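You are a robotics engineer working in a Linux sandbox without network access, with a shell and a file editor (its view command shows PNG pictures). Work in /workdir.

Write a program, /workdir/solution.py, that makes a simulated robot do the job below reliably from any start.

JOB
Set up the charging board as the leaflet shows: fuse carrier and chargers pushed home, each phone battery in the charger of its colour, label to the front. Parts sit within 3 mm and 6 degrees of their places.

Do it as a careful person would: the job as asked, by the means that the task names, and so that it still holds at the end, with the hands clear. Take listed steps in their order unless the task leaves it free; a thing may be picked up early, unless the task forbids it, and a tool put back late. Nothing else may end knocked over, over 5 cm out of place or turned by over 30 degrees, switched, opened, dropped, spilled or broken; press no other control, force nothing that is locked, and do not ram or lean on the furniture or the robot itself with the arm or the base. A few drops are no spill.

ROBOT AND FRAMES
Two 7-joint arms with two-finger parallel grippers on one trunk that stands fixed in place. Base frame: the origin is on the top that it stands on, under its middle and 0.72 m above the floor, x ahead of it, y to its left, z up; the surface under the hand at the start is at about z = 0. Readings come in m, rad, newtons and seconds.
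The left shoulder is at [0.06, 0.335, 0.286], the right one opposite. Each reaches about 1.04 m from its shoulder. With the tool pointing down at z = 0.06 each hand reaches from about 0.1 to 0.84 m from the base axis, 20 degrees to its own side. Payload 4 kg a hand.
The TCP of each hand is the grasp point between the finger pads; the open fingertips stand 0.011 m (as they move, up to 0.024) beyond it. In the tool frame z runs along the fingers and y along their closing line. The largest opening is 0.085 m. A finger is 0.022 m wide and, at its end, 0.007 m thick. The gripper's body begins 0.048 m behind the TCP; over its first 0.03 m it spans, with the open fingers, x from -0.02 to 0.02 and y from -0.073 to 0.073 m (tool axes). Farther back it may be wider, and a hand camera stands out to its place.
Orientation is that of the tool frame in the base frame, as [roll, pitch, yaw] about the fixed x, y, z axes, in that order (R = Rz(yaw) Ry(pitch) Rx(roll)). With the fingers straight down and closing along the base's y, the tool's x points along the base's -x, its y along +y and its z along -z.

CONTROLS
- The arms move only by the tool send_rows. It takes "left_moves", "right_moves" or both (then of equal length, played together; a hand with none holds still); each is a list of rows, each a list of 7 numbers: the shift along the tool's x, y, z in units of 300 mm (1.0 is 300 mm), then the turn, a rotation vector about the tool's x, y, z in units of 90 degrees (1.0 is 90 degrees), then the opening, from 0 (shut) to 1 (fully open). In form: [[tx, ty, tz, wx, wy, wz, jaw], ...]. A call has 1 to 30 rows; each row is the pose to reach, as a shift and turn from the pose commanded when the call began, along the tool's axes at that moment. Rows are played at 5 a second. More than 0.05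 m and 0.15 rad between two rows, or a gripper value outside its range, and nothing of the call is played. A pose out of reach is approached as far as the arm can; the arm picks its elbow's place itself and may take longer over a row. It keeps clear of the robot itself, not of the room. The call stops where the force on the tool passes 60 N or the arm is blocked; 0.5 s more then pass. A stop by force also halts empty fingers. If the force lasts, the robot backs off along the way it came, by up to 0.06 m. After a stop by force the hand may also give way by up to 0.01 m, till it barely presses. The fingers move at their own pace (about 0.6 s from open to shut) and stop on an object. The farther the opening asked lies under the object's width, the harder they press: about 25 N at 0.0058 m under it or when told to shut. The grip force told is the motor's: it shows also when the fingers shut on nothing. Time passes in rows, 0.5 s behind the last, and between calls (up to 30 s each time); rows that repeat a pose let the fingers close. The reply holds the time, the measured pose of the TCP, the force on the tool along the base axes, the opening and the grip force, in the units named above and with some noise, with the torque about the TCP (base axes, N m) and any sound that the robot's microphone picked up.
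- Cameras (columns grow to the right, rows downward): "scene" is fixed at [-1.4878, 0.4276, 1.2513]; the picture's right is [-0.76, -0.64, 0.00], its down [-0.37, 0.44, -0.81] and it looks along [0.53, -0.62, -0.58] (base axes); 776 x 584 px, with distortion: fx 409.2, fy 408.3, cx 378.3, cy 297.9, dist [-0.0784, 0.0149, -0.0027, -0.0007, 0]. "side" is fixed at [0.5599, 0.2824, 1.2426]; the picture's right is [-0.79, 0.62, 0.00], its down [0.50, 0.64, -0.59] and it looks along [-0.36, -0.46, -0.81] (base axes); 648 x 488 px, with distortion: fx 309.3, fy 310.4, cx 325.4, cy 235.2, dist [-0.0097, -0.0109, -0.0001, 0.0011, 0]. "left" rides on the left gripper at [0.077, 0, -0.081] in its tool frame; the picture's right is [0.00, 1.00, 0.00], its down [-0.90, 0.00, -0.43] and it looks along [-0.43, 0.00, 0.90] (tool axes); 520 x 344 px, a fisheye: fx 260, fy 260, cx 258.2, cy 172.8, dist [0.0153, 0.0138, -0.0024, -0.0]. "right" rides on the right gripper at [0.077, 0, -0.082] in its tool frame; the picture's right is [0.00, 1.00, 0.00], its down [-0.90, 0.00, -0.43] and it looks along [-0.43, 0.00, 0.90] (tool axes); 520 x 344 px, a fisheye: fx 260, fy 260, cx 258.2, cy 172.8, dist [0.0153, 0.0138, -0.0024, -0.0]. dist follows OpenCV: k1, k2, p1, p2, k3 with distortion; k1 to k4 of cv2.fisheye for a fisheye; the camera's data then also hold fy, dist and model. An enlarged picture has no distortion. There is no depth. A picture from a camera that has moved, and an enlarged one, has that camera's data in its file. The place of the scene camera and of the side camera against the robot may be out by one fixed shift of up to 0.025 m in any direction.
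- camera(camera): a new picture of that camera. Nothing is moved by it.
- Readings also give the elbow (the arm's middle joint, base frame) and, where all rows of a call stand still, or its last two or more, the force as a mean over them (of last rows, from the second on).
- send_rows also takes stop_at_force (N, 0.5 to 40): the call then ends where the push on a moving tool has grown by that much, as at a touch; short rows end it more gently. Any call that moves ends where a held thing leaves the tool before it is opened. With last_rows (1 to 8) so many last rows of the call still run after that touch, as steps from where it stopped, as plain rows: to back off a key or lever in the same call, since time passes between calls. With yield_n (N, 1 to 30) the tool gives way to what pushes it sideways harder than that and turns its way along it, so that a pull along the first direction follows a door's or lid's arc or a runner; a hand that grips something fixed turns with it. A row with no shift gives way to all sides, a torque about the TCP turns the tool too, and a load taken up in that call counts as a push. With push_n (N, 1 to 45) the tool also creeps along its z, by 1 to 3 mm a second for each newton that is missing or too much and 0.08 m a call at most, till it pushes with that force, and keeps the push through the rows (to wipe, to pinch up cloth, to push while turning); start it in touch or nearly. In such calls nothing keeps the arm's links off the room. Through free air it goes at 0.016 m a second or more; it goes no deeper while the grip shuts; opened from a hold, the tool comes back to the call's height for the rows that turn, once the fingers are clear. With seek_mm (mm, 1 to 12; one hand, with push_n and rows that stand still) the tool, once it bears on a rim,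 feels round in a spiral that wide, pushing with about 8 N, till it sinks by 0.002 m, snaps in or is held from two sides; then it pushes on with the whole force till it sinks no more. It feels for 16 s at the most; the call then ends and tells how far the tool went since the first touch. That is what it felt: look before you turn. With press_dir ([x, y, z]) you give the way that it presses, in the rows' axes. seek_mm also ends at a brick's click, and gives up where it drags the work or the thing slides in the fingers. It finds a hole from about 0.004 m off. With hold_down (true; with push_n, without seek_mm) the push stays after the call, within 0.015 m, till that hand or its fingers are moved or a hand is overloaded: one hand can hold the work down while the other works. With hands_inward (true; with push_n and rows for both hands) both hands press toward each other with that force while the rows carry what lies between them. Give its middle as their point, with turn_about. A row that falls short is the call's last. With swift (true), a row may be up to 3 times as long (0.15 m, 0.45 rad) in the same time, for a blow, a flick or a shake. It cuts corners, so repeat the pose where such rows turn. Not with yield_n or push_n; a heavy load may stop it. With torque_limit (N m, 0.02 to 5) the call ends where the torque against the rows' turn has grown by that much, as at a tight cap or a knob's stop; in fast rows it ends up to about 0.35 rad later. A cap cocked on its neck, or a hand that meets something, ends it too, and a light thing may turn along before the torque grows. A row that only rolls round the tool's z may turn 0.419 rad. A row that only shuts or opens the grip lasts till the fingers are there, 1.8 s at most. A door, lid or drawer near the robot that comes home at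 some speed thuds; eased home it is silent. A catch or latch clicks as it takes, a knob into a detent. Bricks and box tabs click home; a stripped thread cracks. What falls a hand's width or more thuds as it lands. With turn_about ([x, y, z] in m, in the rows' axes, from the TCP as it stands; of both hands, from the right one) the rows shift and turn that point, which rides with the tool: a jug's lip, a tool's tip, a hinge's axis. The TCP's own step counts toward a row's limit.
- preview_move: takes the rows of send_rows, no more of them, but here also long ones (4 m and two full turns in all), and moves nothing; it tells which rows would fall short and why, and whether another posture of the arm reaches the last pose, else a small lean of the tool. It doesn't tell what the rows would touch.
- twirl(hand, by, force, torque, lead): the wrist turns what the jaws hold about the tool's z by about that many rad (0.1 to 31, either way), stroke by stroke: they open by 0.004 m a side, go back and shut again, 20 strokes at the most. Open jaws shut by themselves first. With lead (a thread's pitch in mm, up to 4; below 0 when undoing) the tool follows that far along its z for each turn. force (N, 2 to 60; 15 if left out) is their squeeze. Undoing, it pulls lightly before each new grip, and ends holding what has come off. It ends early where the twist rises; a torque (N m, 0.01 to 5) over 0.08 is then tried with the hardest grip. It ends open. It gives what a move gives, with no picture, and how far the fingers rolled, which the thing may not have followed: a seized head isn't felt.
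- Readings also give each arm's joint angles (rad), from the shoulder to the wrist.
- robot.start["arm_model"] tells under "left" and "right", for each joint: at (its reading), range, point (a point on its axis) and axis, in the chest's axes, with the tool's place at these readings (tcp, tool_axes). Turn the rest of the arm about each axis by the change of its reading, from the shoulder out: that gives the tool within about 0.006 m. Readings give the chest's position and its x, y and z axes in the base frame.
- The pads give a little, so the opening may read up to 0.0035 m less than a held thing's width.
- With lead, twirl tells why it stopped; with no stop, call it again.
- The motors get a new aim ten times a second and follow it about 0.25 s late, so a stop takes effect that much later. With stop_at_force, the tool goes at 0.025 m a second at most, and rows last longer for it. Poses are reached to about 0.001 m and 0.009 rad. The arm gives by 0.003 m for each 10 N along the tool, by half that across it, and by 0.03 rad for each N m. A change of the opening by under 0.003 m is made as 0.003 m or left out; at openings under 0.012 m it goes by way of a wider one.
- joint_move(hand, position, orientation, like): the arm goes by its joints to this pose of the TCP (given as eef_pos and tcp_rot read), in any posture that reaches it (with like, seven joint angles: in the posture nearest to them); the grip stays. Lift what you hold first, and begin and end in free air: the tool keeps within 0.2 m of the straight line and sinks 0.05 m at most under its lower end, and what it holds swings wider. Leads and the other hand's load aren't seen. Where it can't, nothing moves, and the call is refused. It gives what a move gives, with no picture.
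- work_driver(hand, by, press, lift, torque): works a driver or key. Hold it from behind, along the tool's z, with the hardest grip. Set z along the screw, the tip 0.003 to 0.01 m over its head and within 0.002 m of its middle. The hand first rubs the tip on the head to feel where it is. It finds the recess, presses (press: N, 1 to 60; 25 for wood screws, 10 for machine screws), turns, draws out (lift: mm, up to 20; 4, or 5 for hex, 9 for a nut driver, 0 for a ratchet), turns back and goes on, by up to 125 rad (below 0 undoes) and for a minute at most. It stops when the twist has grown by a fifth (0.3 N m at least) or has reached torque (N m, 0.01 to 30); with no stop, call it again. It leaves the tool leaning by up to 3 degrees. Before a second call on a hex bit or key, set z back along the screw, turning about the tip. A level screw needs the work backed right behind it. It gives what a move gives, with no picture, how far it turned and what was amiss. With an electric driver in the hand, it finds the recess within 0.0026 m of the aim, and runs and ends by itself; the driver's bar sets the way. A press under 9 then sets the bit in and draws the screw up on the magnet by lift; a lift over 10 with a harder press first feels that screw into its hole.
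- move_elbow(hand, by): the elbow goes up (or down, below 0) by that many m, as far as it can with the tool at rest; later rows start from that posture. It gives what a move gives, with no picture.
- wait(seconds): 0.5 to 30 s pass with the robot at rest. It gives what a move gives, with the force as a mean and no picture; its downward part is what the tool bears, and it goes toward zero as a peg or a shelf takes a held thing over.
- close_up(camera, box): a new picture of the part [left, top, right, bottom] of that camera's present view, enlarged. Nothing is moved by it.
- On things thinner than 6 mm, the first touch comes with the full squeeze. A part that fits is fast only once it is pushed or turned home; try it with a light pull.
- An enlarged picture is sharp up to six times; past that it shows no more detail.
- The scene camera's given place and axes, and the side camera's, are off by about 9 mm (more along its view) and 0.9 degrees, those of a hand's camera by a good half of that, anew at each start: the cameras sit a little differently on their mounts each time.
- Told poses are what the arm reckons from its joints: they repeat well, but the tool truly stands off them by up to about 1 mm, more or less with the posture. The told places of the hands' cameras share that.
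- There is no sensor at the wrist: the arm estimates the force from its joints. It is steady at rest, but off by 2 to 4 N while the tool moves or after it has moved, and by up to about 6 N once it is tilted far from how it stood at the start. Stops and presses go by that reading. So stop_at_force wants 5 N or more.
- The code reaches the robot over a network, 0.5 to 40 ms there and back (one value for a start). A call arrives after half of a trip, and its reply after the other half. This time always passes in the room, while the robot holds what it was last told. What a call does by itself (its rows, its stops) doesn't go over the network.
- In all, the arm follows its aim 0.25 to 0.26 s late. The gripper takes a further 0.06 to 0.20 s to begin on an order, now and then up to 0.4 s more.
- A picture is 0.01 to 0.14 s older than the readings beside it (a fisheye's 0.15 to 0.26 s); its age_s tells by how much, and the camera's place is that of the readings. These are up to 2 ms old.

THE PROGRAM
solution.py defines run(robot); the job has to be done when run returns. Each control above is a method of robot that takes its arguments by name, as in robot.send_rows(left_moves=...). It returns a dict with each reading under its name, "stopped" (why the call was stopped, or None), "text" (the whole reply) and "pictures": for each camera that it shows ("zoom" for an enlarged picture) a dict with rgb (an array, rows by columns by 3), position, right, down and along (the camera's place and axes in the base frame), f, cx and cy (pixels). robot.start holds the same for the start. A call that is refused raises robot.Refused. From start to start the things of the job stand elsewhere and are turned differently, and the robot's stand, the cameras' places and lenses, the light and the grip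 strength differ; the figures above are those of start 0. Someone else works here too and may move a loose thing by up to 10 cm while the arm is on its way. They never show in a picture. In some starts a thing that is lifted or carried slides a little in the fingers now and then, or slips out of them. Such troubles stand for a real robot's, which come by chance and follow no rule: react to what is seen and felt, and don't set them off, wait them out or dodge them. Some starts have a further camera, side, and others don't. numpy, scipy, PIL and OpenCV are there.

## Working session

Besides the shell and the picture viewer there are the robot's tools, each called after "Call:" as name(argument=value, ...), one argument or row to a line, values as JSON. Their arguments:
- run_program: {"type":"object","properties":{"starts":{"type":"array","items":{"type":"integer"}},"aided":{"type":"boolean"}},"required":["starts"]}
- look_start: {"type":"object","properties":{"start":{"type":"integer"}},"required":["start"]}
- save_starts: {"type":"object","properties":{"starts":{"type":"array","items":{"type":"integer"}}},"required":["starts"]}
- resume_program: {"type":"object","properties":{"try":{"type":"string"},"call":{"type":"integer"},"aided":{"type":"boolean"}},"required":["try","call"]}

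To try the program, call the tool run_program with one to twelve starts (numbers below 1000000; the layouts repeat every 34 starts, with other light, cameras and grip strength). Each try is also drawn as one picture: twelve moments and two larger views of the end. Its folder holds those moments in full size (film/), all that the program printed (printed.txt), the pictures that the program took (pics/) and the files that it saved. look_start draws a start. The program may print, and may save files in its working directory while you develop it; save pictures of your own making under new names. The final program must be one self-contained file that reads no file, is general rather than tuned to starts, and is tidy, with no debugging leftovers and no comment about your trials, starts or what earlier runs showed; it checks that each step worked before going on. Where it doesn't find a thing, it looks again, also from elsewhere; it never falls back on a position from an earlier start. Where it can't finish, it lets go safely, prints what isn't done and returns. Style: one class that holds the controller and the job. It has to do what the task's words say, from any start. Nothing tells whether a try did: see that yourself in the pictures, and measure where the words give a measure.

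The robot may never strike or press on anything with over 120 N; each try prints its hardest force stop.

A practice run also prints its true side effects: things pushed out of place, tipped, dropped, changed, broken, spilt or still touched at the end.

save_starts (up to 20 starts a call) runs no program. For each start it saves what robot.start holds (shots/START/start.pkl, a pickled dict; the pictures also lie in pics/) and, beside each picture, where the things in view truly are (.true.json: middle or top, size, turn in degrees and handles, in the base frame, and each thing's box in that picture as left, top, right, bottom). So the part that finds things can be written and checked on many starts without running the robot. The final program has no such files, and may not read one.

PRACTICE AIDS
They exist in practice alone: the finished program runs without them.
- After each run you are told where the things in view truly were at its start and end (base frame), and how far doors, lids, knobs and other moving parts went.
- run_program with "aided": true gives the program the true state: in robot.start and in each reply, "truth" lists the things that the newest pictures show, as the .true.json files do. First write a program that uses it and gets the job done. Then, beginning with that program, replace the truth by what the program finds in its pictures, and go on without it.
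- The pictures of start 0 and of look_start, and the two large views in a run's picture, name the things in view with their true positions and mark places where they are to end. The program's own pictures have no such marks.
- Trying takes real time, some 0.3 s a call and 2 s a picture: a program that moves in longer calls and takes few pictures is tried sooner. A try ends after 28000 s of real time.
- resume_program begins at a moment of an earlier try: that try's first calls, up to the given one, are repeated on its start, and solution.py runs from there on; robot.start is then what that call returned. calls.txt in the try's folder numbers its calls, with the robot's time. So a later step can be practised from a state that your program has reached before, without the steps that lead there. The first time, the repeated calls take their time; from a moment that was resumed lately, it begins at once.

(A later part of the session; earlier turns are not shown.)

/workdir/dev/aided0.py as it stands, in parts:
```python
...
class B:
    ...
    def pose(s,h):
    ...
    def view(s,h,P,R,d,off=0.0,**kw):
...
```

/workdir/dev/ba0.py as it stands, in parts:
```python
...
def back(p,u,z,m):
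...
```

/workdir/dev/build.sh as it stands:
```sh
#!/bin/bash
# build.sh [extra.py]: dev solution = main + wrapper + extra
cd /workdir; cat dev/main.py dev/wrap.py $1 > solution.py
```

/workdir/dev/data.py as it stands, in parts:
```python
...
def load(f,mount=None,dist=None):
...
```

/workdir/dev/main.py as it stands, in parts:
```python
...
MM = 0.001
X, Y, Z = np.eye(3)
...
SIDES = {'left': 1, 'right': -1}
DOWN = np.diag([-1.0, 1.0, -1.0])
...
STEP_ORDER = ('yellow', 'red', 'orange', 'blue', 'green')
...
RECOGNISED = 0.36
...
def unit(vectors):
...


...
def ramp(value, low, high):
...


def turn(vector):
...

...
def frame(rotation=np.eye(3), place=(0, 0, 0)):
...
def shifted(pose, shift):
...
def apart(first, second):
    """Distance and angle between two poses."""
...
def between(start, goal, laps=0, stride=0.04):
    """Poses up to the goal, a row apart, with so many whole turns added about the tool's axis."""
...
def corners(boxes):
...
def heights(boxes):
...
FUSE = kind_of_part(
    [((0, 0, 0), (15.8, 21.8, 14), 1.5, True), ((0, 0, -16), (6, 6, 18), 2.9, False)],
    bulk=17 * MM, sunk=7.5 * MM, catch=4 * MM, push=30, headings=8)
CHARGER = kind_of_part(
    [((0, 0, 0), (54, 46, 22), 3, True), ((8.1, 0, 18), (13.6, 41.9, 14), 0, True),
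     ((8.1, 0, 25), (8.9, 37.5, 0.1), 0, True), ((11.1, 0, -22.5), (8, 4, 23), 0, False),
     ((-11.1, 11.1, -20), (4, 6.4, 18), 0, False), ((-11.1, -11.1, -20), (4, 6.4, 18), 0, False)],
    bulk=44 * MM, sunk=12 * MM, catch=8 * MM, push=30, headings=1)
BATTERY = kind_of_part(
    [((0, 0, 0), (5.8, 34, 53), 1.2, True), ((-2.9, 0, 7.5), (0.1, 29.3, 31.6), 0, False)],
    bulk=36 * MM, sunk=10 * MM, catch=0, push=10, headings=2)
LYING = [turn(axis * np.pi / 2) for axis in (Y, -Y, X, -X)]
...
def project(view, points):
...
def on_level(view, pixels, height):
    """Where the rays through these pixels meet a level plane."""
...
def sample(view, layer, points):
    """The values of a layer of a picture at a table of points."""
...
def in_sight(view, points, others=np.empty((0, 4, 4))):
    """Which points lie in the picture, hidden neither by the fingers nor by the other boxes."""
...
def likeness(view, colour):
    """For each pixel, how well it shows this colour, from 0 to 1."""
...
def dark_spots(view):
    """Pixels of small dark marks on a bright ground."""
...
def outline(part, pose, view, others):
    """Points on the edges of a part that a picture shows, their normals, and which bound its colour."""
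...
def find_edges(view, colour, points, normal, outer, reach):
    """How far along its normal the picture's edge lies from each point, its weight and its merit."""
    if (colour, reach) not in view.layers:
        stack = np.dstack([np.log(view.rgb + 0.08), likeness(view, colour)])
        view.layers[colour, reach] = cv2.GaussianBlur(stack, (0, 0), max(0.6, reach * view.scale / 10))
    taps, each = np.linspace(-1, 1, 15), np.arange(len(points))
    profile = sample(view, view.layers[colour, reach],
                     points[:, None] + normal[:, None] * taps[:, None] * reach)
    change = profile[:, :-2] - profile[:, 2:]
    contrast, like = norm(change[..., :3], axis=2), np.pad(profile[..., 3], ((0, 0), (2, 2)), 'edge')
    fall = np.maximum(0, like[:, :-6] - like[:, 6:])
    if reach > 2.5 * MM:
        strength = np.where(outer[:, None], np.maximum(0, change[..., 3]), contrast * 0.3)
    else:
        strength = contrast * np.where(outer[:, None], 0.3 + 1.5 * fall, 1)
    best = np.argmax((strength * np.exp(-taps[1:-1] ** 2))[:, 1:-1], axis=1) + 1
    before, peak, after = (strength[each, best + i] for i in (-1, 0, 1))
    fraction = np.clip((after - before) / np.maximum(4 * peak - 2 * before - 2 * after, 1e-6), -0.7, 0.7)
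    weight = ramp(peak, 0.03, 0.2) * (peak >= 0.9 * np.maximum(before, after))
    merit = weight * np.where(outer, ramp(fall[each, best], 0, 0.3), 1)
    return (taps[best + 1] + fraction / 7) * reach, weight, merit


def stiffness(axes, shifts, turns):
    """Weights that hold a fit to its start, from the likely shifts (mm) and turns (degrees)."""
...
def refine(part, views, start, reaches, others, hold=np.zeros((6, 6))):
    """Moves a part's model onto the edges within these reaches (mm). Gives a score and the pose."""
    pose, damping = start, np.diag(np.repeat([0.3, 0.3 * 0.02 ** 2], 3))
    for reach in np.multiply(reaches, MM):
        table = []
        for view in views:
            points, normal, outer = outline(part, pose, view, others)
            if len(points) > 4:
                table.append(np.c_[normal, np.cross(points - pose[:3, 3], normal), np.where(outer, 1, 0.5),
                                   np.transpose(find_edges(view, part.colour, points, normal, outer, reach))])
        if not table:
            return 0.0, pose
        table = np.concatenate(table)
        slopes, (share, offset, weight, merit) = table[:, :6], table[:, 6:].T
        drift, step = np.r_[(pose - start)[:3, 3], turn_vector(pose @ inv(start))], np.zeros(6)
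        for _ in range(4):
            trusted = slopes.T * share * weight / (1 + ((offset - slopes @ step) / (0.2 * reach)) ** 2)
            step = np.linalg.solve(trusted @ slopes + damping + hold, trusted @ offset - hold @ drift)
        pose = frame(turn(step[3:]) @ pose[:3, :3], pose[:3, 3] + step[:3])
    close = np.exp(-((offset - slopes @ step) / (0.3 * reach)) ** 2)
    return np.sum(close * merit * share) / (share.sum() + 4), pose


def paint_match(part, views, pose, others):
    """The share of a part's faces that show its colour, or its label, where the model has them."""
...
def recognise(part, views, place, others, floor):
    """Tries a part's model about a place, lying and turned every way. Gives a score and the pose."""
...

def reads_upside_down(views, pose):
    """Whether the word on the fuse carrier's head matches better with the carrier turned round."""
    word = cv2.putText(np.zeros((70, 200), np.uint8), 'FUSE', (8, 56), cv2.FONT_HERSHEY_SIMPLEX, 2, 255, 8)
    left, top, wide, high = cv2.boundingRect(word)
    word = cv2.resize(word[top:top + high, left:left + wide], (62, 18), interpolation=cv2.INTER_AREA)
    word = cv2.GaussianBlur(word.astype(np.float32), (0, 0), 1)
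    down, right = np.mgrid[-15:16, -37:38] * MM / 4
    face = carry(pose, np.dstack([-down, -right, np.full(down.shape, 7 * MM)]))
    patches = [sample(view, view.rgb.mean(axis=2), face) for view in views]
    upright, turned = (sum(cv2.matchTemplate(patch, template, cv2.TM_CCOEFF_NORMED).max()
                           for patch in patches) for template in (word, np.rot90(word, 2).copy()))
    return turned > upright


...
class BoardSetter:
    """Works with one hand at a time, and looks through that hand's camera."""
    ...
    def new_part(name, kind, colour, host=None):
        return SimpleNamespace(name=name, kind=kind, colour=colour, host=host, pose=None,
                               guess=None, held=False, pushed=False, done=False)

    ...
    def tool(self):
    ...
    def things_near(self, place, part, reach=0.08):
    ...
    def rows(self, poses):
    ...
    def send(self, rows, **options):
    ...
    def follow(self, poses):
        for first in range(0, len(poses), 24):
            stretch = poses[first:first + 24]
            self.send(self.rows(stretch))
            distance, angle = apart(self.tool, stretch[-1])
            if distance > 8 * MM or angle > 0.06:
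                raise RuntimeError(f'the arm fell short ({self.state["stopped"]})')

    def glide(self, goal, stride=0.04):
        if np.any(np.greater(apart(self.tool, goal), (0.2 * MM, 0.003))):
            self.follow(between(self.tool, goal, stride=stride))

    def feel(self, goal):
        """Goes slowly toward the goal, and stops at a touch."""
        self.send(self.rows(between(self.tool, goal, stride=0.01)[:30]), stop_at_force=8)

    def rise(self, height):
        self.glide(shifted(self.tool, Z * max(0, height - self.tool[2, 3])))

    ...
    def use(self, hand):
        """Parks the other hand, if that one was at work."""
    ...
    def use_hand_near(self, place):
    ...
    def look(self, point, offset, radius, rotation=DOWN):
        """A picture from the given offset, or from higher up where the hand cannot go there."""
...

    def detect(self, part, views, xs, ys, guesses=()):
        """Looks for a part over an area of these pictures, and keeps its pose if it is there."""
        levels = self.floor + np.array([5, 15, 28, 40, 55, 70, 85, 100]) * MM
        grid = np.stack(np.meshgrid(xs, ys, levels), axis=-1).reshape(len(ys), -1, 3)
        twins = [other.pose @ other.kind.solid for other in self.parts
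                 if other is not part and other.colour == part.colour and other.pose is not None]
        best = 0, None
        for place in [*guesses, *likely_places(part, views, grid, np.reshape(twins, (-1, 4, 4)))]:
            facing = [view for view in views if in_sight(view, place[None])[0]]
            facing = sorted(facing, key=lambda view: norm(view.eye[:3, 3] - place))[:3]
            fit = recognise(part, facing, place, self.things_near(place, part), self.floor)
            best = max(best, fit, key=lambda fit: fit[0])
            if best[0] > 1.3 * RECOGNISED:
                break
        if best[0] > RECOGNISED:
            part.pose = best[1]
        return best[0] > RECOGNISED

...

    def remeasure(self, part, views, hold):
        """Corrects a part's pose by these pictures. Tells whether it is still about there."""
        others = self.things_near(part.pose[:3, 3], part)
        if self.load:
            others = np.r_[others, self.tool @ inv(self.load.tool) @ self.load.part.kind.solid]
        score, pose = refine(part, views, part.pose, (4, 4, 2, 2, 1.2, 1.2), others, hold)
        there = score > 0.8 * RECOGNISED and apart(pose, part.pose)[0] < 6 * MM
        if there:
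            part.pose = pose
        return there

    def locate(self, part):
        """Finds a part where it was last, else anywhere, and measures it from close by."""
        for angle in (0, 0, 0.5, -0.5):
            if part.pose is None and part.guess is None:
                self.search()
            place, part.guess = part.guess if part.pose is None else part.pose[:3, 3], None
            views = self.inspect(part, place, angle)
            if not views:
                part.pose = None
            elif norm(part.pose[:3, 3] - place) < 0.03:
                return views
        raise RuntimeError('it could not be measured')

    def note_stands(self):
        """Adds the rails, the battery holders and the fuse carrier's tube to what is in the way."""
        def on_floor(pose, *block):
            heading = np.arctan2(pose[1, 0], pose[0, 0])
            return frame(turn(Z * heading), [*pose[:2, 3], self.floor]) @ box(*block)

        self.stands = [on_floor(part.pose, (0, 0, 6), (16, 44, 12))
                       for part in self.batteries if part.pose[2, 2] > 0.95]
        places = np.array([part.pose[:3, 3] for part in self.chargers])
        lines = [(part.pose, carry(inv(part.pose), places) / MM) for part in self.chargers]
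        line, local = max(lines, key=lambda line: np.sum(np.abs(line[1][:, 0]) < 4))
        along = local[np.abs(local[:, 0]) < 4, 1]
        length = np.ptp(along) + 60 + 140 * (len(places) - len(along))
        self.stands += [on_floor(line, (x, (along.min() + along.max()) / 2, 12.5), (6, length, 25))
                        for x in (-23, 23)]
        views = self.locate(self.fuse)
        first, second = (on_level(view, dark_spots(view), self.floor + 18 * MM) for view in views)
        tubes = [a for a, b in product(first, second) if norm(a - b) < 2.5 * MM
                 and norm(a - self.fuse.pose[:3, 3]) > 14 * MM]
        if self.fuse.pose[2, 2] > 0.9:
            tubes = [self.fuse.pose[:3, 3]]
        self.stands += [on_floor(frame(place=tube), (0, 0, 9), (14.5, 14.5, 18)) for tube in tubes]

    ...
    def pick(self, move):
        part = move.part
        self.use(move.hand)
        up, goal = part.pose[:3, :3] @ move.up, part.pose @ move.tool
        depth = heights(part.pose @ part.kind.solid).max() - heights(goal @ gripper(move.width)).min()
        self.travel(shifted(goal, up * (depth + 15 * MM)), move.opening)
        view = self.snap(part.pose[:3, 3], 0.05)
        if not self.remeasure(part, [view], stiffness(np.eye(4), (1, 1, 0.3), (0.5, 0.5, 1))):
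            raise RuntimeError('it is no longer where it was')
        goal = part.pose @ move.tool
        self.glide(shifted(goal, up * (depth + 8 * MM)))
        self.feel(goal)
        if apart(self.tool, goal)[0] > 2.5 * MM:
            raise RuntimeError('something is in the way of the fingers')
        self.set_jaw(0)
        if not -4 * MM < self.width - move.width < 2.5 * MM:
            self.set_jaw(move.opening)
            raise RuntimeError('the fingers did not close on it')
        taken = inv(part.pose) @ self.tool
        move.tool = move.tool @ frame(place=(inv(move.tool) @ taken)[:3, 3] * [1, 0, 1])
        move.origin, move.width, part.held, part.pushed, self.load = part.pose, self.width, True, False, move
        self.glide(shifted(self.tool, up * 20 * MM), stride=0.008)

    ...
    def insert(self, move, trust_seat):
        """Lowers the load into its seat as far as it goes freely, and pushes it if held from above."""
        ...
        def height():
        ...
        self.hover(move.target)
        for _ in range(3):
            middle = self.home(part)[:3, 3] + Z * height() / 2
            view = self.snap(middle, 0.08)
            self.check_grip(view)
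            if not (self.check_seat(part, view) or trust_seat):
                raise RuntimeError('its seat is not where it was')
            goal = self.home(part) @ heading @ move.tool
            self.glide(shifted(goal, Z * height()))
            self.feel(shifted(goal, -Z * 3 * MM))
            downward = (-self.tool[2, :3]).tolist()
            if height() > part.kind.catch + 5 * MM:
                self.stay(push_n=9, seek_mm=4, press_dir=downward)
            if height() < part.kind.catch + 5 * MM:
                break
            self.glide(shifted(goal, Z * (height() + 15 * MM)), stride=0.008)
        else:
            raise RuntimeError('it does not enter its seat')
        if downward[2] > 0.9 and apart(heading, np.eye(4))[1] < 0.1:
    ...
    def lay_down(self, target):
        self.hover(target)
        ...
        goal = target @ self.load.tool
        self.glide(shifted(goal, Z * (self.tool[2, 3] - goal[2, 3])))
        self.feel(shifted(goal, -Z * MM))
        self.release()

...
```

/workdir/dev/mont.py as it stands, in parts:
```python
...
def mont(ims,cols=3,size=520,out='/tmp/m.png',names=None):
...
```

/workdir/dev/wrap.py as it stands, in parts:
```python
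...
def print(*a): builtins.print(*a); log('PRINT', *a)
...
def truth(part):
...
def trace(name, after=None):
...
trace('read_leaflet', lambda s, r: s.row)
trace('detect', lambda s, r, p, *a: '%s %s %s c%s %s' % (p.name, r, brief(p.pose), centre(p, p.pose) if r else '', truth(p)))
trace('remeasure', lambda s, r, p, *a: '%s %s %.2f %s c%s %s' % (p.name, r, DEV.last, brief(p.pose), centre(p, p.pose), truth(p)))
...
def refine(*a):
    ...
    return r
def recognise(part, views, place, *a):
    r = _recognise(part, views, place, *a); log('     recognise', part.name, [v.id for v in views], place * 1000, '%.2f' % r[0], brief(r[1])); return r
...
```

```bash
cd /workdir && grep -v "^    \.\|snap" runs/017_start20/log.txt | cut -c1-200 | sed -n 8,45p; cat > dev/off.py <<'EOF'
import sys,pickle,warnings,time; warnings.simplefilter('ignore')
sys.path.insert(0,'/workdir/dev')
import main as M
from main import *
from mont import mont
np.set_printoptions(precision=1,suppress=True,linewidth=200)
def V(run,n):
    d=pickle.load(open(f'/workdir/runs/{run}/v{n:03d}.pkl','rb')); v=SimpleNamespace(**d); v.rgb=v.rgb.astype(np.float32)/255; return v
def brief(T): return 'None' if T is None else '%s%s'%(T[:3,3]*1000,Rotation.from_matrix(T[:3,:3]).as_euler('xyz',degrees=True))
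def J(v,known=True):
    j=BoardSetter.__new__(BoardSetter); j.load=None; j.strip,j.floor,j.stands=v.strip,v.floor,v.stands; j.row=['red','yellow','green','blue','orange']; j.hand=v.hand
    j.fuse=j.new_part('fuse carrier',FUSE,'black'); j.chargers=[j.new_part(f'{c} charger',CHARGER,c) for c in STEP_ORDER]
    j.batteries=[j.new_part(f'{h.colour} phone battery',BATTERY,h.colour,h) for h in j.chargers]; j.parts=[j.fuse,*j.chargers,*j.batteries]
    j.by={p.name:p for p in j.parts}
    if known:
        for p in j.parts: p.pose=v.poses[p.name]
    return j
def bgr(v): return np.ascontiguousarray((v.rgb[:,:,::-1]*255).astype(np.uint8))
def draw(v,part,pose,others=np.empty((0,4,4)),crop=0.05,size=400):
    im=bgr(v); c=project(v,pose[:3,3]); r=crop*v.f/((pose[:3,3]-v.eye[:3,3])@v.eye[:3,2]); k=size/2/r
    im=cv2.warpAffine(im,np.array([[k,0,size/2-k*c[0]],[0,k,size/2-k*c[1]]]),(size,size),flags=cv2.INTER_CUBIC)
    p,n,o=outline(part,pose,v,others)
    for q,oo in zip((project(v,p)-c)*k+size/2,o): cv2.circle(im,(int(round(q[0]*8)),int(round(q[1]*8))),10,(255,0,255) if oo else (255,255,0),-1,cv2.LINE_AA,3)
    return im
if __name__=='__main__':
    run,cols,size=sys.argv[1],int(sys.argv[2]),int(sys.argv[3]); ns=[int(a) for a in sys.argv[4:]]
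    mont([bgr(V(run,n)) for n in ns],cols,size,names=[str(n) for n in ns])
EOF
python3 dev/off.py 017_start20 3 400 20 21 22 23 24 25
```

```text
     recognise fuse carrier [20, 21] [455.  445.   27.2] 0.08 [453.3 442.3  29. ][  91.4   35.1 -177.3]
     recognise fuse carrier [23, 25] [ 445.  -360.    27.2] 0.49 [ 440.4 -360.3   36.9][  -0.2    1.2 -179.1]
  detect 1.6s fuse carrier True [ 440.4 -360.3   36.9][  -0.2    1.2 -179.1] c[ 440.6 -360.3   27.9] TRUE [ 440. -360.   30.] yaw 0.0 tilt 0
     recognise yellow charger [22, 25, 21] [335.   50.   40.2] 0.37 [322.4  55.4  47.4][0.4 0.6 0.1]
     recognise yellow charger [22, 25, 21] [320.   60.   67.2] 0.37 [322.4  55.4  47.5][0.3 0.6 0. ]
     recognise yellow charger [22, 25, 21] [310.   50.   40.2] 0.37 [322.5  55.4  47.4][0.3 0.6 0.2]
     recognise yellow charger [22, 25, 21] [320.   55.   17.2] 0.37 [322.5  55.4  47.4][0.4 0.5 0.2]
     recognise yellow charger [22, 25, 21] [345.   50.   17.2] 0.24 [328.4  54.6  42.3][  0.8 -24.7 178.6]
  detect 6.3s yellow charger True [322.5  55.4  47.4][0.4 0.5 0.2] c[322.4  55.5  42.9] TRUE [322.  55.  44.] yaw 0.0 tilt 0
     recognise red charger [21, 22, 20] [320.  195.   67.2] 0.26 [322.5 194.8  47.5][-0.7 -0.4  0.2]
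     recognise red charger [21, 22, 20] [315.  195.   40.2] 0.24 [322.8 195.   46.5][-0.6 -6.4  0. ]
     recognise red charger [21, 22, 20] [340.  190.   27.2] 0.23 [323.1 195.   48.8][-0.3 13.4 -0.3]
     recognise red charger [21, 22, 20] [340.  195.   52.2] 0.24 [323.1 195.   48.8][-0.4 13.5 -0.5]
     recognise red charger [21, 22] [310.  195.   97.2] 0.20 [323.  194.5  49.5][-5.  15.4 -3.7]
  detect 5.7s red charger False None c TRUE [322. 195.  44.] yaw 0.0 tilt 0
     recognise orange charger [21, 20, 22] [335.  265.   27.2] 0.17 [326.5 265.6  46.1][  1.2 -25.6 179.9]
     recognise orange charger [21, 20, 22] [330.  270.   52.2] 0.17 [323.2 266.   46.6][-2.6  5.5 -0.3]
     recognise orange charger [21, 20, 22] [315.  260.   82.2] 0.22 [322.4 265.4  47.8][ 0.2  0.7 -0.1]
     recognise orange charger [21, 20, 22] [310.  255.   52.2] 0.21 [322.9 266.   46.5][-0.4 -0.2  0.3]
     recognise orange charger [21, 20, 22] [320.  285.   27.2] 0.19 [323.2 266.   45.4][-2.6 -6.2 -0.9]
  detect 6.4s orange charger False None c TRUE [322. 265.  44.] yaw 0.0 tilt 0
     recognise blue charger [22, 21, 25] [330.  120.   40.2] 0.20 [323.7 125.3  47.8][ 0.8 13.2  0.6]
     recognise blue charger [22, 21] [325.  125.   67.2] 0.21 [323.7 125.3  47.9][ 0.6 13.1  0.5]
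     recognise blue charger [22, 21] [305.  130.   82.2] 0.22 [322.7 125.4  47.3][-0.2 -0.3  0.6]
     recognise blue charger [22, 21] [305.  130.   52.2] 0.22 [323.4 125.6  46.1][-0.1 -7.3 -0.4]
     recognise blue charger [22, 21, 25] [320.  125.   17.2] 0.10 [324.5 126.5  43.9][147.6  20.9 179.5]
  detect 5.1s blue charger False None c TRUE [322. 125.  44.] yaw 0.0 tilt 0
     recognise green charger [20, 21, 22] [330.  335.   40.2] 0.20 [322.7 335.   47.3][ 0.1 -0.6  0.3]
     recognise green charger [20, 21] [320.  335.   67.2] 0.21 [322.9 335.1  46.6][ 0.7 -0.5  0.3]
     recognise green charger [20, 21, 22] [325.  345.   17.2] 0.21 [323.  335.   47.2][-0.1 -1.3 -0. ]
     recognise green charger [20, 21] [310.  335.   97.2] 0.20 [323.3 334.4  48.6][-5.4 14.9 -4.1]
     recognise green charger [20, 21] [305.  340.   40.2] 0.13 [322.2 334.9  46.5][  -1.7   45.7 -178.7]
  detect 4.7s green charger False None c TRUE [322. 335.  44.] yaw 0.0 tilt 0
     recognise yellow phone battery [24, 25, 23] [ 330.  -195.    40.2] 0.37 [ 322.3 -195.    37.6][0.1 0.6 0.1]
     recognise yellow phone battery [24, 25, 23] [ 330.  -185.    17.2] 0.36 [ 322.3 -195.    37.6][0.2 0.6 0.1]
     recognise yellow phone battery [24, 25, 23] [ 320.  -195.    67.2] 0.40 [ 322.5 -194.5   61.4][-174.8  -19.     0.4]
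     recognise yellow phone battery [22, 21, 24] [595.  100.   40.2] 0.06 [602.6  94.9  40.6][ 16.  -27.  -17.5]
     recognise yellow phone battery [22, 21] [565.  115.   67.2] 0.06 [571.3 112.7  66.7][ 11.   -8.9 -51.6]
```

View /tmp/m.png

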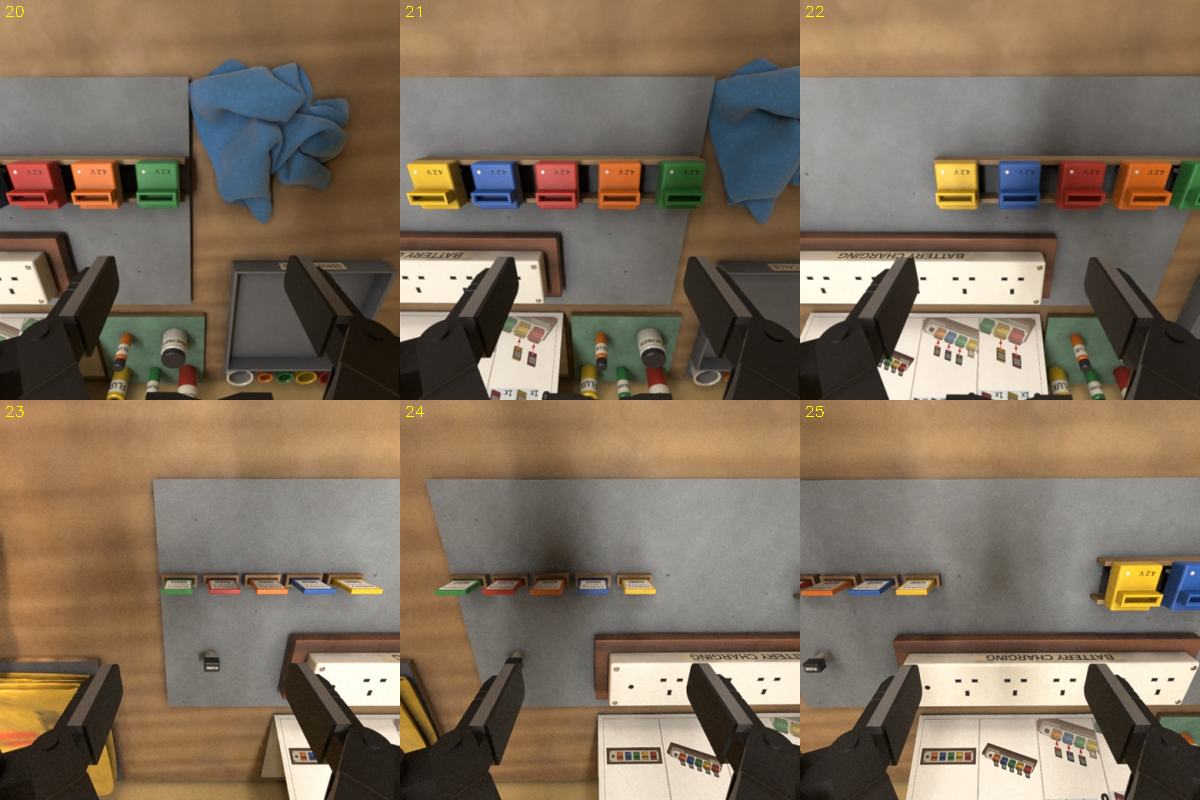

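```bash
cd /workdir && cat > dev/ed.py <<'EOF'
s=open('/workdir/dev/main.py').read()
def rep(a,b):
    global s
    assert s.count(a)==1,(s.count(a),a)
    s=s.replace(a,b)
def cut(a,b,new):
    global s
    assert s.count(a)==1,(s.count(a),a)
    i=s.index(a); j=s.index(b,i); s=s[:i]+new+s[j:]
def save(): open('/workdir/dev/main.py','w').write(s)
EOF
python3 - <<'E'
import sys; sys.path.insert(0,'dev')
from ed import *
rep("    if reach > 2.5 * MM:\n","    if reach > max(2.5 * MM, 5 / view.scale):\n")
rep("    for reach in np.multiply(reaches, MM):\n        table = []\n","    finest = 3.5 / min(view.scale for view in views)\n    for reach in np.maximum(np.multiply(reaches, MM), finest):\n        table = []\n")
rep("            self.send(self.rows(stretch))\n","            self.send(self.rows(np.r_[stretch, stretch[-1:]]))\n")
rep("(0.2 * MM, 0.003)","(2 * MM, 0.015)")
cut("    def feel(self, goal):","    def rise(",'''    def feel(self, goal, back=np.zeros(3)):
        """Lines up at an offset from the goal, then goes slowly toward it and stops at a touch."""
        start = shifted(goal, back) if back.any() else self.tool
        path = np.r_[between(self.tool, start, stride=0.01), between(start, goal, stride=0.01)]
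        self.send(self.rows(path[:30]), stop_at_force=8)

''')
rep('''        self.glide(shifted(goal, up * (depth + 8 * MM)))
        self.feel(goal)
''','''        self.feel(goal, up * (depth + 15 * MM))
''')
rep('''            self.glide(shifted(goal, Z * height()))
            self.feel(shifted(goal, -Z * 3 * MM))
''','''            self.feel(shifted(goal, -Z * 3 * MM), Z * (height() + 3 * MM))
''')
rep('''        self.glide(shifted(goal, Z * (self.tool[2, 3] - goal[2, 3])))
        self.feel(shifted(goal, -Z * MM))
''','''        self.feel(shifted(goal, -Z * MM), Z * (self.tool[2, 3] - goal[2, 3]))
''')
rep('''            fit = recognise(part, facing, place, self.things_near(place, part), self.floor)
            best = max(best, fit, key=lambda fit: fit[0])
''','''            if facing:
                fit = recognise(part, facing, place, self.things_near(place, part), self.floor)
                best = max(best, fit, key=lambda fit: fit[0])
''')
save()
E
cat > dev/t_sur.py <<'EOF'
from off import *
run=sys.argv[1]; vs=[V(run,n) for n in range(int(sys.argv[2]),int(sys.argv[3])+1)]
j=J(vs[0],False); R=M.recognise
def rec(part,views,place,*a):
    r=R(part,views,place,*a); print('    ',[v.id for v in views],place*1000,'%.2f'%r[0],'pm %.2f'%paint_match(part,views,r[1],a[0]),brief(r[1])); return r
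M.recognise=rec
for p in j.parts:
    t=time.time(); print(p.name,j.detect(p,vs,np.arange(0.16,0.6,0.005),np.arange(-0.52,0.52,0.005)),brief(p.pose),vs[-1].truth[p.name]['centre'],'%.1fs'%(time.time()-t))
EOF
python3 dev/t_sur.py 017_start20 20 25
```

```text
     [20, 21] [455.  445.   27.2] 0.53 pm 0.82 [456.1 447.1  25.9][ 52.9 -42.8  -5.2]
fuse carrier True [456.1 447.1  25.9][ 52.9 -42.8  -5.2] [0.44, -0.36, 0.03] 1.0s
     [22, 25, 21] [335.   50.   40.2] 0.72 pm 0.97 [322.4  55.4  47.1][0.1 0.2 0.2]
yellow charger True [322.4  55.4  47.1][0.1 0.2 0.2] [0.322, 0.055, 0.044] 1.7s
     [21, 22, 20] [320.  195.   67.2] 0.64 pm 0.96 [322.8 195.1  47.1][-0.6 -0.9 -0.4]
red charger True [322.8 195.1  47.1][-0.6 -0.9 -0.4] [0.322, 0.195, 0.044] 1.7s
     [21, 20, 22] [335.  265.   27.2] 0.50 pm 0.89 [323.4 265.5  47.8][-2.  16.  -0.6]
orange charger True [323.4 265.5  47.8][-2.  16.  -0.6] [0.322, 0.265, 0.044] 1.9s
     [22, 21, 25] [330.  120.   40.2] 0.51 pm 0.94 [323.2 125.3  48.3][ 0.7 15.5  0.6]
blue charger True [323.2 125.3  48.3][ 0.7 15.5  0.6] [0.322, 0.125, 0.044] 1.8s
     [20, 21, 22] [330.  335.   40.2] 0.67 pm 0.96 [322.9 335.3  47. ][ 0.1 -0.2  0.2]
green charger True [322.9 335.3  47. ][ 0.1 -0.2  0.2] [0.322, 0.335, 0.044] 1.7s
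     [24, 25, 23] [ 330.  -195.    40.2] 0.61 pm 0.82 [ 322.3 -195.1   37.1][-0.3  0.7 -0.2]
yellow phone battery True [ 322.3 -195.1   37.1][-0.3  0.7 -0.2] [0.322, -0.195, 0.039] 1.5s
     [23, 24] [ 320.  -350.    67.2] 0.62 pm 0.77 [ 324.4 -350.1   56.7][ 179.    19.4 -178.9]
red phone battery True [ 324.4 -350.1   56.7][ 179.    19.4 -178.9] [0.322, -0.351, 0.039] 1.3s
     [24, 23, 25] [ 320.  -300.    52.2] 0.62 pm 0.82 [ 322.3 -299.2   36.8][-0.2  0.3 -0.4]
orange phone battery True [ 322.3 -299.2   36.8][-0.2  0.3 -0.4] [0.322, -0.299, 0.039] 1.6s
     [20, 21] [210.  415.   17.2] 0.07 pm 0.43 [224.1 410.4  24.5][-10.8  71.9  85.2]
     [20, 21] [360.  460.   17.2] 0.01 pm 0.45 [361.2 466.3   8. ][ 156.2   89.1 -164. ]
     [20, 21] [340.  430.   17.2] 0.15 pm 0.84 [327.  433.3  25.3][-151.7  -68.2  -93.9]
     [20, 21] [215.  405.   40.2] 0.30 pm 0.51 [205.5 414.2  31.7][ -92.2   -3.7 -171.8]
     [20, 21] [330.  425.   52.2] 0.18 pm 0.61 [343.8 437.7  50.1][155.3  23.5 177.9]
blue phone battery False None [0.322, -0.247, 0.039] 3.3s
     [23, 24] [ 330.  -405.    27.2] 0.73 pm 0.83 [ 330.3 -403.6   38.2][-179.8   18.  -179.6]
green phone battery True [ 330.3 -403.6   38.2][-179.8   18.  -179.6] [0.322, -0.403, 0.039] 1.2s
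```

```bash
cd /workdir && python3 - <<'E'
import sys; sys.path.insert(0,'dev')
from ed import *
rep("    if reach > max(2.5 * MM, 5 / view.scale):\n","    if reach > 2.5 * MM:\n")
rep("    finest = 3.5 / min(view.scale for view in views)\n    for reach in np.maximum(np.multiply(reaches, MM), finest):\n","    for reach in np.multiply(reaches, MM):\n")
cut("def recognise(","def reads_upside_down",'''def levelled(pose):
    """The nearest pose that has one of its axes upright."""
    up = max((s * axis for s in (1, -1) for axis in pose[:3, :3].T), key=Z.dot)
    return frame(turn(unit(np.cross(up, Z)) * np.arccos(min(up[2], 1))) @ pose[:3, :3], pose[:3, 3])


def recognise(part, views, place, others, floor):
    """Tries a part's model about a place, lying and turned every way. Gives a score and the pose."""
    def judged(score, pose, slack):
        sinking = floor - heights(pose @ part.kind.cores).min()
        return (score * (0.3 + 0.7 * paint_match(part, views, pose, others))
                * ramp(sinking, 3 * slack + 4 * MM, slack + 2 * MM)
                * (1 - 0.08 * ramp(apart(pose, levelled(pose))[1], 0.05, 0.2))), pose

    poses = [frame(turn(Z * heading * np.pi / 6) @ rest, place)
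             for rest in [np.eye(3), DOWN, *LYING] for heading in range(12)]
    for keep, reaches in ((20, (16, 16, 8)), (6, (8, 8, 4, 4)), (1, (4, 2, 2, 1.2, 1.2))):
        fits = [judged(*refine(part, views, pose, reaches, others), reaches[-1] * MM) for pose in poses]
        fits.sort(key=lambda fit: -fit[0])
        poses = [start for _, pose in fits[:keep] for start in (pose, levelled(pose))]
    return fits[0]


def likely_places(part, views, xs, ys, floor, twin):
    """Places in an area where the pictures agree on a patch of the part's colour, the best first."""
    levels = floor + np.array([5, 15, 28, 40, 55, 70, 85, 100]) * MM
    grid = np.stack(np.meshgrid(xs, ys, levels), axis=-1).reshape(len(ys), -1, 3)
    points, total, count = grid.reshape(-1, 3), 0, 0
    for view in views:
        like, size = likeness(view, part.colour).copy(), int(part.kind.bulk * view.scale)
        for hull in project(view, corners(np.r_[view.fingers, twin])).clip(-5000, 5000):
            cv2.fillConvexPoly(like, cv2.convexHull(hull.astype(np.int32)), 0)
        if part.kind is BATTERY:
            like = cv2.morphologyEx(like, cv2.MORPH_CLOSE, np.ones((size, size)))
        patch = cv2.blur(like, (size, size)) - 2 * cv2.blur(like, (3 * size, 3 * size))
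        seen = in_sight(view, points)
        total, count = total + np.sqrt(sample(view, patch, grid).clip(0)).ravel() * seen, count + seen
    votes, places = total / (count + 0.5) * (count > 1), []
    while len(places) < 5 and votes.max() > 0.15:
        places.append(points[votes.argmax()])
        votes[norm((points - places[-1]) * [1, 1, 0.4], axis=1) < 1.3 * part.kind.bulk] = 0
    return places


''')
cut("    def detect(self","    def remeasure(",'''    def candidates(self, part, views, xs, ys):
        twin = [other.pose @ other.kind.solid for other in self.parts
                if other is not part and other.colour == part.colour and other.pose is not None]
        return likely_places(part, views, xs, ys, self.floor, np.reshape(twin, (-1, 4, 4)))

    def inspect(self, part, place, angle=0.0):
        """Looks for a part about a place from two sides, and measures it and its neighbours."""
        self.use_hand_near(place)
        views = [self.look(place, turn(Z * angle) @ [-0.09, side * 0.07, 0.18], 0.075)
                 for side in np.array([1, -1]) * (1 if self.tool[1, 3] > place[1] else -1)]
        area, fits = np.arange(-0.07, 0.07, 0.003), []
        for start in [place, *self.candidates(part, views, place[0] + area, place[1] + area)[:3]]:
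            fits.append(recognise(part, views, start, self.things_near(start, part), self.floor))
            if fits[-1][0] > 1.35 * RECOGNISED:
                break
        score, pose = max(fits, key=lambda fit: fit[0])
        if score < RECOGNISED:
            return False
        if part is self.fuse and pose[2, 2] > 0.7 and reads_upside_down(views, pose):
            pose = pose @ frame(turn(Z * np.pi))
        part.pose, part.views = pose, views
        for other in self.parts:
            if other is not part and other.pose is not None and apart(other.pose, pose)[0] < 0.06:
                self.remeasure(other, views, stiffness(other.pose, (2, 2, 1), (3, 3, 3)))
        return norm(pose[:3, 3] - place) < 0.04 or self.inspect(part, pose[:3, 3], angle)

    def search(self, parts):
        """Looks over the whole mat for these parts, from ever other places, and then from close by."""
        views = []
        for x, aside, angle in ((0.36, 0, 0), (0.48, 0, 0.5), (0.3, 0.06, -0.5)):
            for hand in sorted(SIDES, key=lambda hand: hand != self.hand):
                self.use(hand)
                views += [self.look(np.array([x, y * SIDES[hand], self.floor]), (-0.12, aside, 0.29), 0.2)
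                          for y in (0.38, 0.24, 0.1)]
            area = np.arange(0.16, 0.6, 0.005), np.arange(-0.52, 0.52, 0.005)
            parts = [part for part in parts if not any(
                self.inspect(part, place, angle) for place in self.candidates(part, views, *area))]
            if not parts:
                return
        raise RuntimeError(f'not to be seen: {", ".join(part.name for part in parts)}')

''')
cut("    def locate(self","    def note_stands(",'''    def locate(self, part):
        """Measures a part where it was last, or else finds it anew."""
        place = part.pose[:3, 3]
        if not (self.inspect(part, place) or self.inspect(part, place, 0.5)):
            part.pose = None
            self.search([part])

''')
rep('''        views = self.locate(self.fuse)
        first, second = (on_level(view, dark_spots(view), self.floor + 18 * MM) for view in views)
''','''        first, second = (on_level(view, dark_spots(view), self.floor + 18 * MM)
                         for view in self.fuse.views)
''')
rep('''        place = part.pose[:3, 3]
        if not (self.inspect(part, place) or self.inspect(part, place, 0.5)):
''','''        place = part.guess if part.pose is None else part.pose[:3, 3]
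        if place is None or not (self.inspect(part, place) or self.inspect(part, place, 0.5)):
''')
rep("guess=None, held","guess=None, views=None, held")
rep("        self.search()\n","        self.search([*self.chargers, *self.batteries, self.fuse])\n")
save()
w=open('dev/wrap.py').read()
w=w.replace("trace('detect',","trace('candidates', lambda s, r, p, *a: '%s %s' % (p.name, [(x * 1000).round().astype(int).tolist() for x in r]))\ntrace('inspect',")
open('dev/wrap.py','w').write(w)
E
cat > dev/t_sur.py <<'EOF'
from off import *
run=sys.argv[1]; vs=[V(run,n) for n in range(int(sys.argv[2]),int(sys.argv[3])+1)]
j=J(vs[0],False)
for p in j.parts:
    t=time.time(); print(p.name,[(x*1000).round().astype(int).tolist() for x in j.candidates(p,vs,np.arange(0.16,0.6,0.005),np.arange(-0.52,0.52,0.005))],'%.1fs'%(time.time()-t))
EOF
python3 dev/t_sur.py 017_start20 20 25; dev/build.sh
```

```text
fuse carrier [[445, -360, 27], [455, 445, 27], [590, 335, 82], [435, 435, 52], [310, 90, 52]] 0.5s
yellow charger [[330, 55, 52], [325, -195, 52], [295, 105, 112], [295, 15, 112], [465, -470, 112]] 0.5s
red charger [[330, 195, 52], [315, -350, 52], [295, 245, 112], [290, 160, 112], [595, 125, 52]] 0.5s
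orange charger [[330, 270, 52], [330, -300, 27], [595, 245, 52], [545, 220, 97], [295, 215, 112]] 0.5s
blue charger [[325, 125, 67], [315, -245, 52], [305, 60, 112]] 0.5s
green charger [[330, 335, 40], [320, -405, 40], [290, 305, 112]] 0.6s
yellow phone battery [[330, -195, 40], [335, 55, 27], [595, 100, 40], [315, 370, 40], [545, 115, 82]] 0.5s
red phone battery [[335, 195, 27], [320, -350, 67], [580, 130, 67], [535, 140, 97], [300, 210, 112]] 0.4s
orange phone battery [[320, -300, 40], [585, 240, 67], [320, 275, 67], [535, 260, 97], [520, 215, 112]] 0.4s
blue phone battery [[335, 120, 40], [325, -245, 67], [295, 115, 112], [310, 60, 112], [310, 160, 112]] 0.4s
green phone battery [[340, 340, 27], [300, 330, 97], [330, -405, 40]] 0.4s
```

Call:
run_program(
  starts=[20],
  aided=true,
)

```text
start 20: the program ran to its end; ended at 990 s after 764 calls; force stops 0; side effects: none; picture: runs/018_start20/film.png
truly, at the start (base frame, m): red phone battery middle [0.322, -0.351, 0.039], turned -90.0 degrees; yellow phone battery middle [0.322, -0.195, 0.039], turned -90.0 degrees; green phone battery middle [0.322, -0.403, 0.039], turned -90.0 degrees; blue phone battery middle [0.322, -0.247, 0.039], turned -90.0 degrees; orange phone battery middle [0.322, -0.299, 0.039], turned -90.0 degrees; fuse carrier middle [0.44, -0.36, 0.03], turned -90.0 degrees; red charger middle [0.322, 0.195, 0.044], turned -90.0 degrees; yellow charger middle [0.322, 0.055, 0.044], turned -90.0 degrees; green charger middle [0.322, 0.335, 0.044], turned -90.0 degrees; blue charger middle [0.322, 0.125, 0.044], turned -90.0 degrees; orange charger middle [0.322, 0.265, 0.044], turned -90.0 degrees; charging strip middle [0.458, -0.03, 0.037], turned -90.0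 degrees; grey work mat middle [0.38, -0.03, 0.019], turned -90.0 degrees; charging leaflet middle [0.675, -0.03, 0.133], turned -90.0 degrees; glue tube middle [0.63, 0.25, 0.042], turned -90.0 degrees; paste jar middle [0.63, 0.34, 0.036], turned -90.0 degrees
truly, at the end (base frame, m): red phone battery middle [0.469, 0.12, 0.111], turned -90.0 degrees; yellow phone battery middle [0.469, 0.054, 0.111], turned -90.0 degrees; green phone battery middle [0.469, -0.011, 0.111], turned -90.0 degrees; blue phone battery middle [0.469, -0.077, 0.111], turned -90.0 degrees; orange phone battery middle [0.469, -0.144, 0.111], turned -90.0 degrees; fuse carrier middle [0.461, -0.197, 0.061], turned -90.0 degrees; red charger middle [0.461, 0.121, 0.069], turned -90.0 degrees; yellow charger middle [0.461, 0.054, 0.069], turned -90.0 degrees; green charger middle [0.461, -0.011, 0.069], turned -90.0 degrees; blue charger middle [0.461, -0.078, 0.069], turned -90.0 degrees; orange charger middle [0.461, -0.143, 0.069], turned -90.0 degrees; blue cloth middle [0.273, 0.469, 0.021], its own corners [[0.346, 0.557, 0.001], [0.238, 0.537, 0.001], [0.216, 0.378, 0.001], [0.391, 0.474, 0.015]], 22% lying open; paste jar middle [0.63, 0.34, 0.036], turned -90.0 degrees; glue tube middle [0.63, 0.25, 0.042], turned -90.0 degrees; service tray middle [0.62, 0.56, 0.015], turned -90.0 degrees; supplies mat middle [0.68, 0.295, 0.006], turned -90.0 degrees
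fuse carrier: the arm fell short (None); looking again
yellow charger: the arm fell short (None); looking again
red charger: the arm fell short (None); looking again
orange charger: the arm fell short (None); looking again
blue charger: the arm fell short (None); looking again
green charger: the arm fell short (None); looking again
blue phone battery: its seat is not where it was; looking again
The charging board is set up.
```

```bash
cd /workdir && L=runs/018_start20/log.txt; tail -1 $L; n=$(grep -n "note_stands" $L | cut -d: -f1); sed -n "$n,+75p" $L | grep -v "inhand\|candidates" | cut -c1-210
```

```text
CPU 92 calls 764 pictures 146
  note_stands 0.0s [[299.0, 195.0, 25.0], [345.0, 195.0, 25.0]]
    .209 230.1 2 r [ 427.5 -290.5  136.5] F [-1.7, 1.9, -0.3] w85.2 q [-0.7  0.7 -1.2  2.   0.8  1.   2.2] el0.60  
  snap 0.0s v048
    .213 232.7 5 r [ 426.4 -430.   135.9] F [-1.1, 3.2, -1.6] w85.2 q [-1.1  0.8 -1.2  2.   0.9  1.1  2.6] el0.59  
  snap 0.0s v049
     recognise fuse carrier [48, 49] [ 440.5 -360.1   37.2] 0.53 [ 440.7 -360.1   37.1][-179.4   -0.7  179.7]
  inspect 0.7s fuse carrier True [ 440.7 -360.1   37.1][-179.4   -0.7  179.7] c[ 440.8 -360.    46.1] TRUE [ 440. -360.   30.] yaw 0.0 tilt 0
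  plan 8.5s fuse carrier right cost 14.9 open 29.8 rest True grip [  0.  -17.  -19.2][ 0. 45. 90.] target [290.5 -80.   23.2][ -90.    0. -135.]
    .217 247.7 21 r [ 441.8 -376.5  124.1] F [-2.1, 0.5, -0.2] w29.6 q [-1.2  1.  -1.1  1.8  0.2  1.   1.8] el0.50  
    .218 248.6 2 r [ 441.6 -375.8  102.4] F [-1.3, 2.4, 1.0] w29.6 q [-1.2  1.1 -1.   1.8  0.2  1.   1.8] el0.49  
  snap 0.0s v050
  remeasure 0.0s fuse carrier True 0.73 [ 439.9 -360.    37.1][-179.5   -0.7  179.8] c[ 440.1 -359.9   46.1] TRUE [ 440. -360.   30.] yaw 0.0 tilt 0
    .221 252.3 6 r [ 440.1 -376.7   56.5] F [-2.7, 2.8, 0.3] w29.6 q [-1.2  1.2 -1.   1.8  0.2  0.9  1.8] el0.46 {'stop_at_force': 8} 
    .222 253.6 1 r [ 440.1 -376.8   56.5] F [-2.8, 2.8, 0.2] w16.0 q [-1.2  1.2 -1.   1.8  0.2  0.9  1.8] el0.46  
    .223 255.0 4 r [ 439.9 -376.9   76.3] F [-1.4, 0.9, -2.2] w16.0 q [-1.2  1.1 -1.   1.8  0.2  0.9  1.8] el0.47  
  pick 0.1s [  0.  -17.  -19.2][ 0. 45. 90.]
    .224 256.1 3 r [ 440.1 -377.2  136.3] F [-1.3, 0.6, 0.2] w16.0 q [-1.2  1.  -1.1  1.8  0.1  1.   1.8] el0.51  
    .226 261.6 22 r [275.2 -67.3 137.5] F [0.8, 3.4, -2.2] w16.0 q [ 1.2  0.7 -0.3  1.9  0.8  1.3  0.3] el0.61  
    .227 262.6 2 r [277.9 -66.6 125.5] F [-1.0, 4.3, -1.0] w16.0 q [ 1.2  0.7 -0.3  1.9  0.8  1.3  0.3] el0.61  
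  snap 0.0s v051
  check_grip 0.1s grip [  0.  -17.  -19.2][ 0. 45. 90.] c[285.2 -73.7 108.7] TRUE [296. -85. 108.] yaw 60.0 tilt 88
    .230 267.9 10 r [276.9 -66.2  40. ] F [-3.6, 3.0, 2.5] w16.0 q [ 1.2  0.9 -0.3  1.9  0.9  1.1  0.2] el0.55 {'stop_at_force': 8} 
    .231 268.8 1 r [276.7 -66.1  39.1] F [-2.8, 1.4, -1.4] w30.0 q [ 1.2  0.9 -0.3  1.9  0.9  1.1  0.2] el0.55  
    .232 270.1 4 r [276.2 -66.1  64. ] F [-3.5, 3.0, -1.3] w30.0 q [ 1.2  0.8 -0.3  1.9  0.9  1.2  0.2] el0.57  
  lay_down 0.1s 
    .233 271.3 3 r [276.7 -66.  126.6] F [-1.7, 2.8, -3.0] w29.6 q [ 1.2  0.7 -0.3  1.9  0.8  1.3  0.3] el0.61  
    .235 274.9 15 r [277.1  -9.7 126.5] F [-2.2, 1.2, -0.5] w85.2 q [ 0.4  0.6 -0.8  1.9  0.6  0.9  1.6] el0.64  
    .236 275.8 2 r [276.7 -10.4 121.3] F [-2.7, 2.3, 1.2] w85.2 q [ 0.4  0.6 -0.8  2.   0.6  0.8  1.6] el0.64  
  snap 0.0s v052
    .240 278.4 5 r [ 277.1 -149.6  121.2] F [0.5, 3.3, 0.5] w85.2 q [-0.   0.4 -0.9  2.3  0.5  0.7  1.9] el0.67  
  snap 0.0s v053
     recognise fuse carrier [52, 53] [290.5 -79.8  23. ] 0.53 [289.4 -78.3  21.8][  88.1    1.4 -133.9]
  inspect 1.0s fuse carrier True [289.4 -78.3  21.8][  88.1    1.4 -133.9] c[295.9 -84.5  21.5] TRUE [295. -85.  23.] yaw 47.0 tilt 90
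  plan 0.3s fuse carrier right cost 8.2 open 29.8 rest False grip [ 0.  17.6 20.6][180. -45. -90.] target [ 460.6 -196.    70.3][ 0.   0.  -0.1]
    .244 284.1 14 r [275.1 -66.4 119. ] F [-0.4, 2.1, -0.8] w30.4 q [ 1.2  0.7 -0.4  2.   0.8  1.3  0.3] el0.61  
    .245 285.2 3 r [275.4 -65.8  73.1] F [-1.4, 3.3, -2.3] w30.4 q [ 1.2  0.8 -0.3  2.   0.9  1.2  0.2] el0.58  
  snap 0.0s v054
  remeasure 0.0s fuse carrier True 0.68 [289.1 -78.3  21.8][  88.1    1.3 -133.8] c[295.6 -84.5  21.5] TRUE [295. -85.  23.] yaw 47.0 tilt 90
    .248 288.4 5 r [273.9 -64.   39.7] F [-1.2, 2.4, -2.2] w30.4 q [ 1.2  0.9 -0.3  2.   0.9  1.1  0.1] el0.55 {'stop_at_force': 8} 
    .249 289.6 1 r [274.  -64.2  39.5] F [-1.5, 2.2, -1.9] w16.0 q [ 1.2  0.9 -0.3  2.   0.9  1.1  0.1] el0.55  
    .250 290.9 4 r [274.6 -65.1  60.4] F [-1.2, 2.6, -2.9] w16.0 q [ 1.2  0.8 -0.3  2.   0.9  1.2  0.1] el0.57  
  pick 0.1s [ 0.  17.1 21.2][180. -45. -90.]
    .251 292.2 4 r [274.6 -65.4 144.6] F [-3.8, 3.4, -2.1] w16.0 q [ 1.2  0.6 -0.4  1.9  0.8  1.3  0.3] el0.62  
    PREVIEW right hand would fall short: row 16, 17, 18, 19, 20 (row 16: joint 6, 7 at its end (1 is at the shoulder); short by 0.002 m and 0.524 rad; another posture of the arm reaches the last pose)
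    .253 293.6 4 r [274.7 -65.4 237.4] F [-3.1, 3.8, -1.9] w16.0 q [ 1.1  0.5 -0.4  1.8  0.7  1.5  0.5] el0.66  
    .254 304.0 JM r [ 461.  -178.7  237.8] F [-2.8, 2.2, -0.8] w16.0 q [ 0.6  0.7 -0.3  1.4  0.7  1.7 -2.6] el0.60  
    .255 305.3 4 r [ 460.4 -178.8  143.1] F [-1.0, 2.4, -2.0] w16.0 q [ 0.6  0.9 -0.3  1.5  0.7  1.6 -2.7] el0.56  
  snap 0.0s v055
  check_grip 0.1s grip [ 0.2 16.3 25.3][180.  -44.4 -90. ] c[ 460.3 -195.3  109.3] TRUE [ 460. -194.  114.] yaw -179.0 tilt 2
  check_seat 0.0s True home [ 459.4 -195.8   70.3][ 0.   0.  -0.1]
    .258 309.4 7 r [ 459.8 -180.9  101. ] F [-2.4, 0.1, -4.0] w16.0 q [ 0.6  0.9 -0.3  1.5  0.7  1.5 -2.7] el0.54 {'stop_at_force': 8} ["stopped in row 7 (right hand): the force on the tool changed by as much a
    .259 310.3 1 r [ 459.8 -179.6  102.1] F [-1.3, 0.6, -1.8] w30.0 q [ 0.6  0.9 -0.3  1.5  0.7  1.5 -2.7] el0.55  
    .260 311.6 4 r [ 459.3 -179.4  126.9] F [-1.9, 1.7, -0.3] w30.0 q [ 0.6  0.9 -0.3  1.5  0.7  1.5 -2.7] el0.56  
  insert 0.1s 
    .261 312.6 2 r [ 459.9 -179.5  140.9] F [-3.5, 2.4, -2.8] w30.0 q [ 0.6  0.8 -0.3  1.5  0.7  1.5 -2.7] el0.57  
    PREVIEW right hand would fall short: row 16, 17, 18, 19, 20, 21 (row 16: joint 6, 7 at its end (1 is at the shoulder); short by 0.001 m and 1.204 rad; another posture of the arm reaches the last pose)
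    .263 314.0 4 r [ 458.8 -180.1  248.1] F [-1.4, 2.4, -1.5] w85.2 q [ 0.6  0.7 -0.3  1.4  0.7  1.7 -2.5] el0.61  
    .264 328.7 JM r [ 446.5 -127.4  247.4] F [-1.6, 1.0, -0.6] w85.2 q [-0.   0.5 -0.8  1.6  0.3  1.2  2.3] el0.66  
    .265 330.0 3 r [ 446.  -127.2  174.9] F [-2.2, 0.9, -2.1] w85.2 q [-0.   0.6 -0.7  1.7  0.4  1.   2.3] el0.65  
  snap 0.0s v056
```

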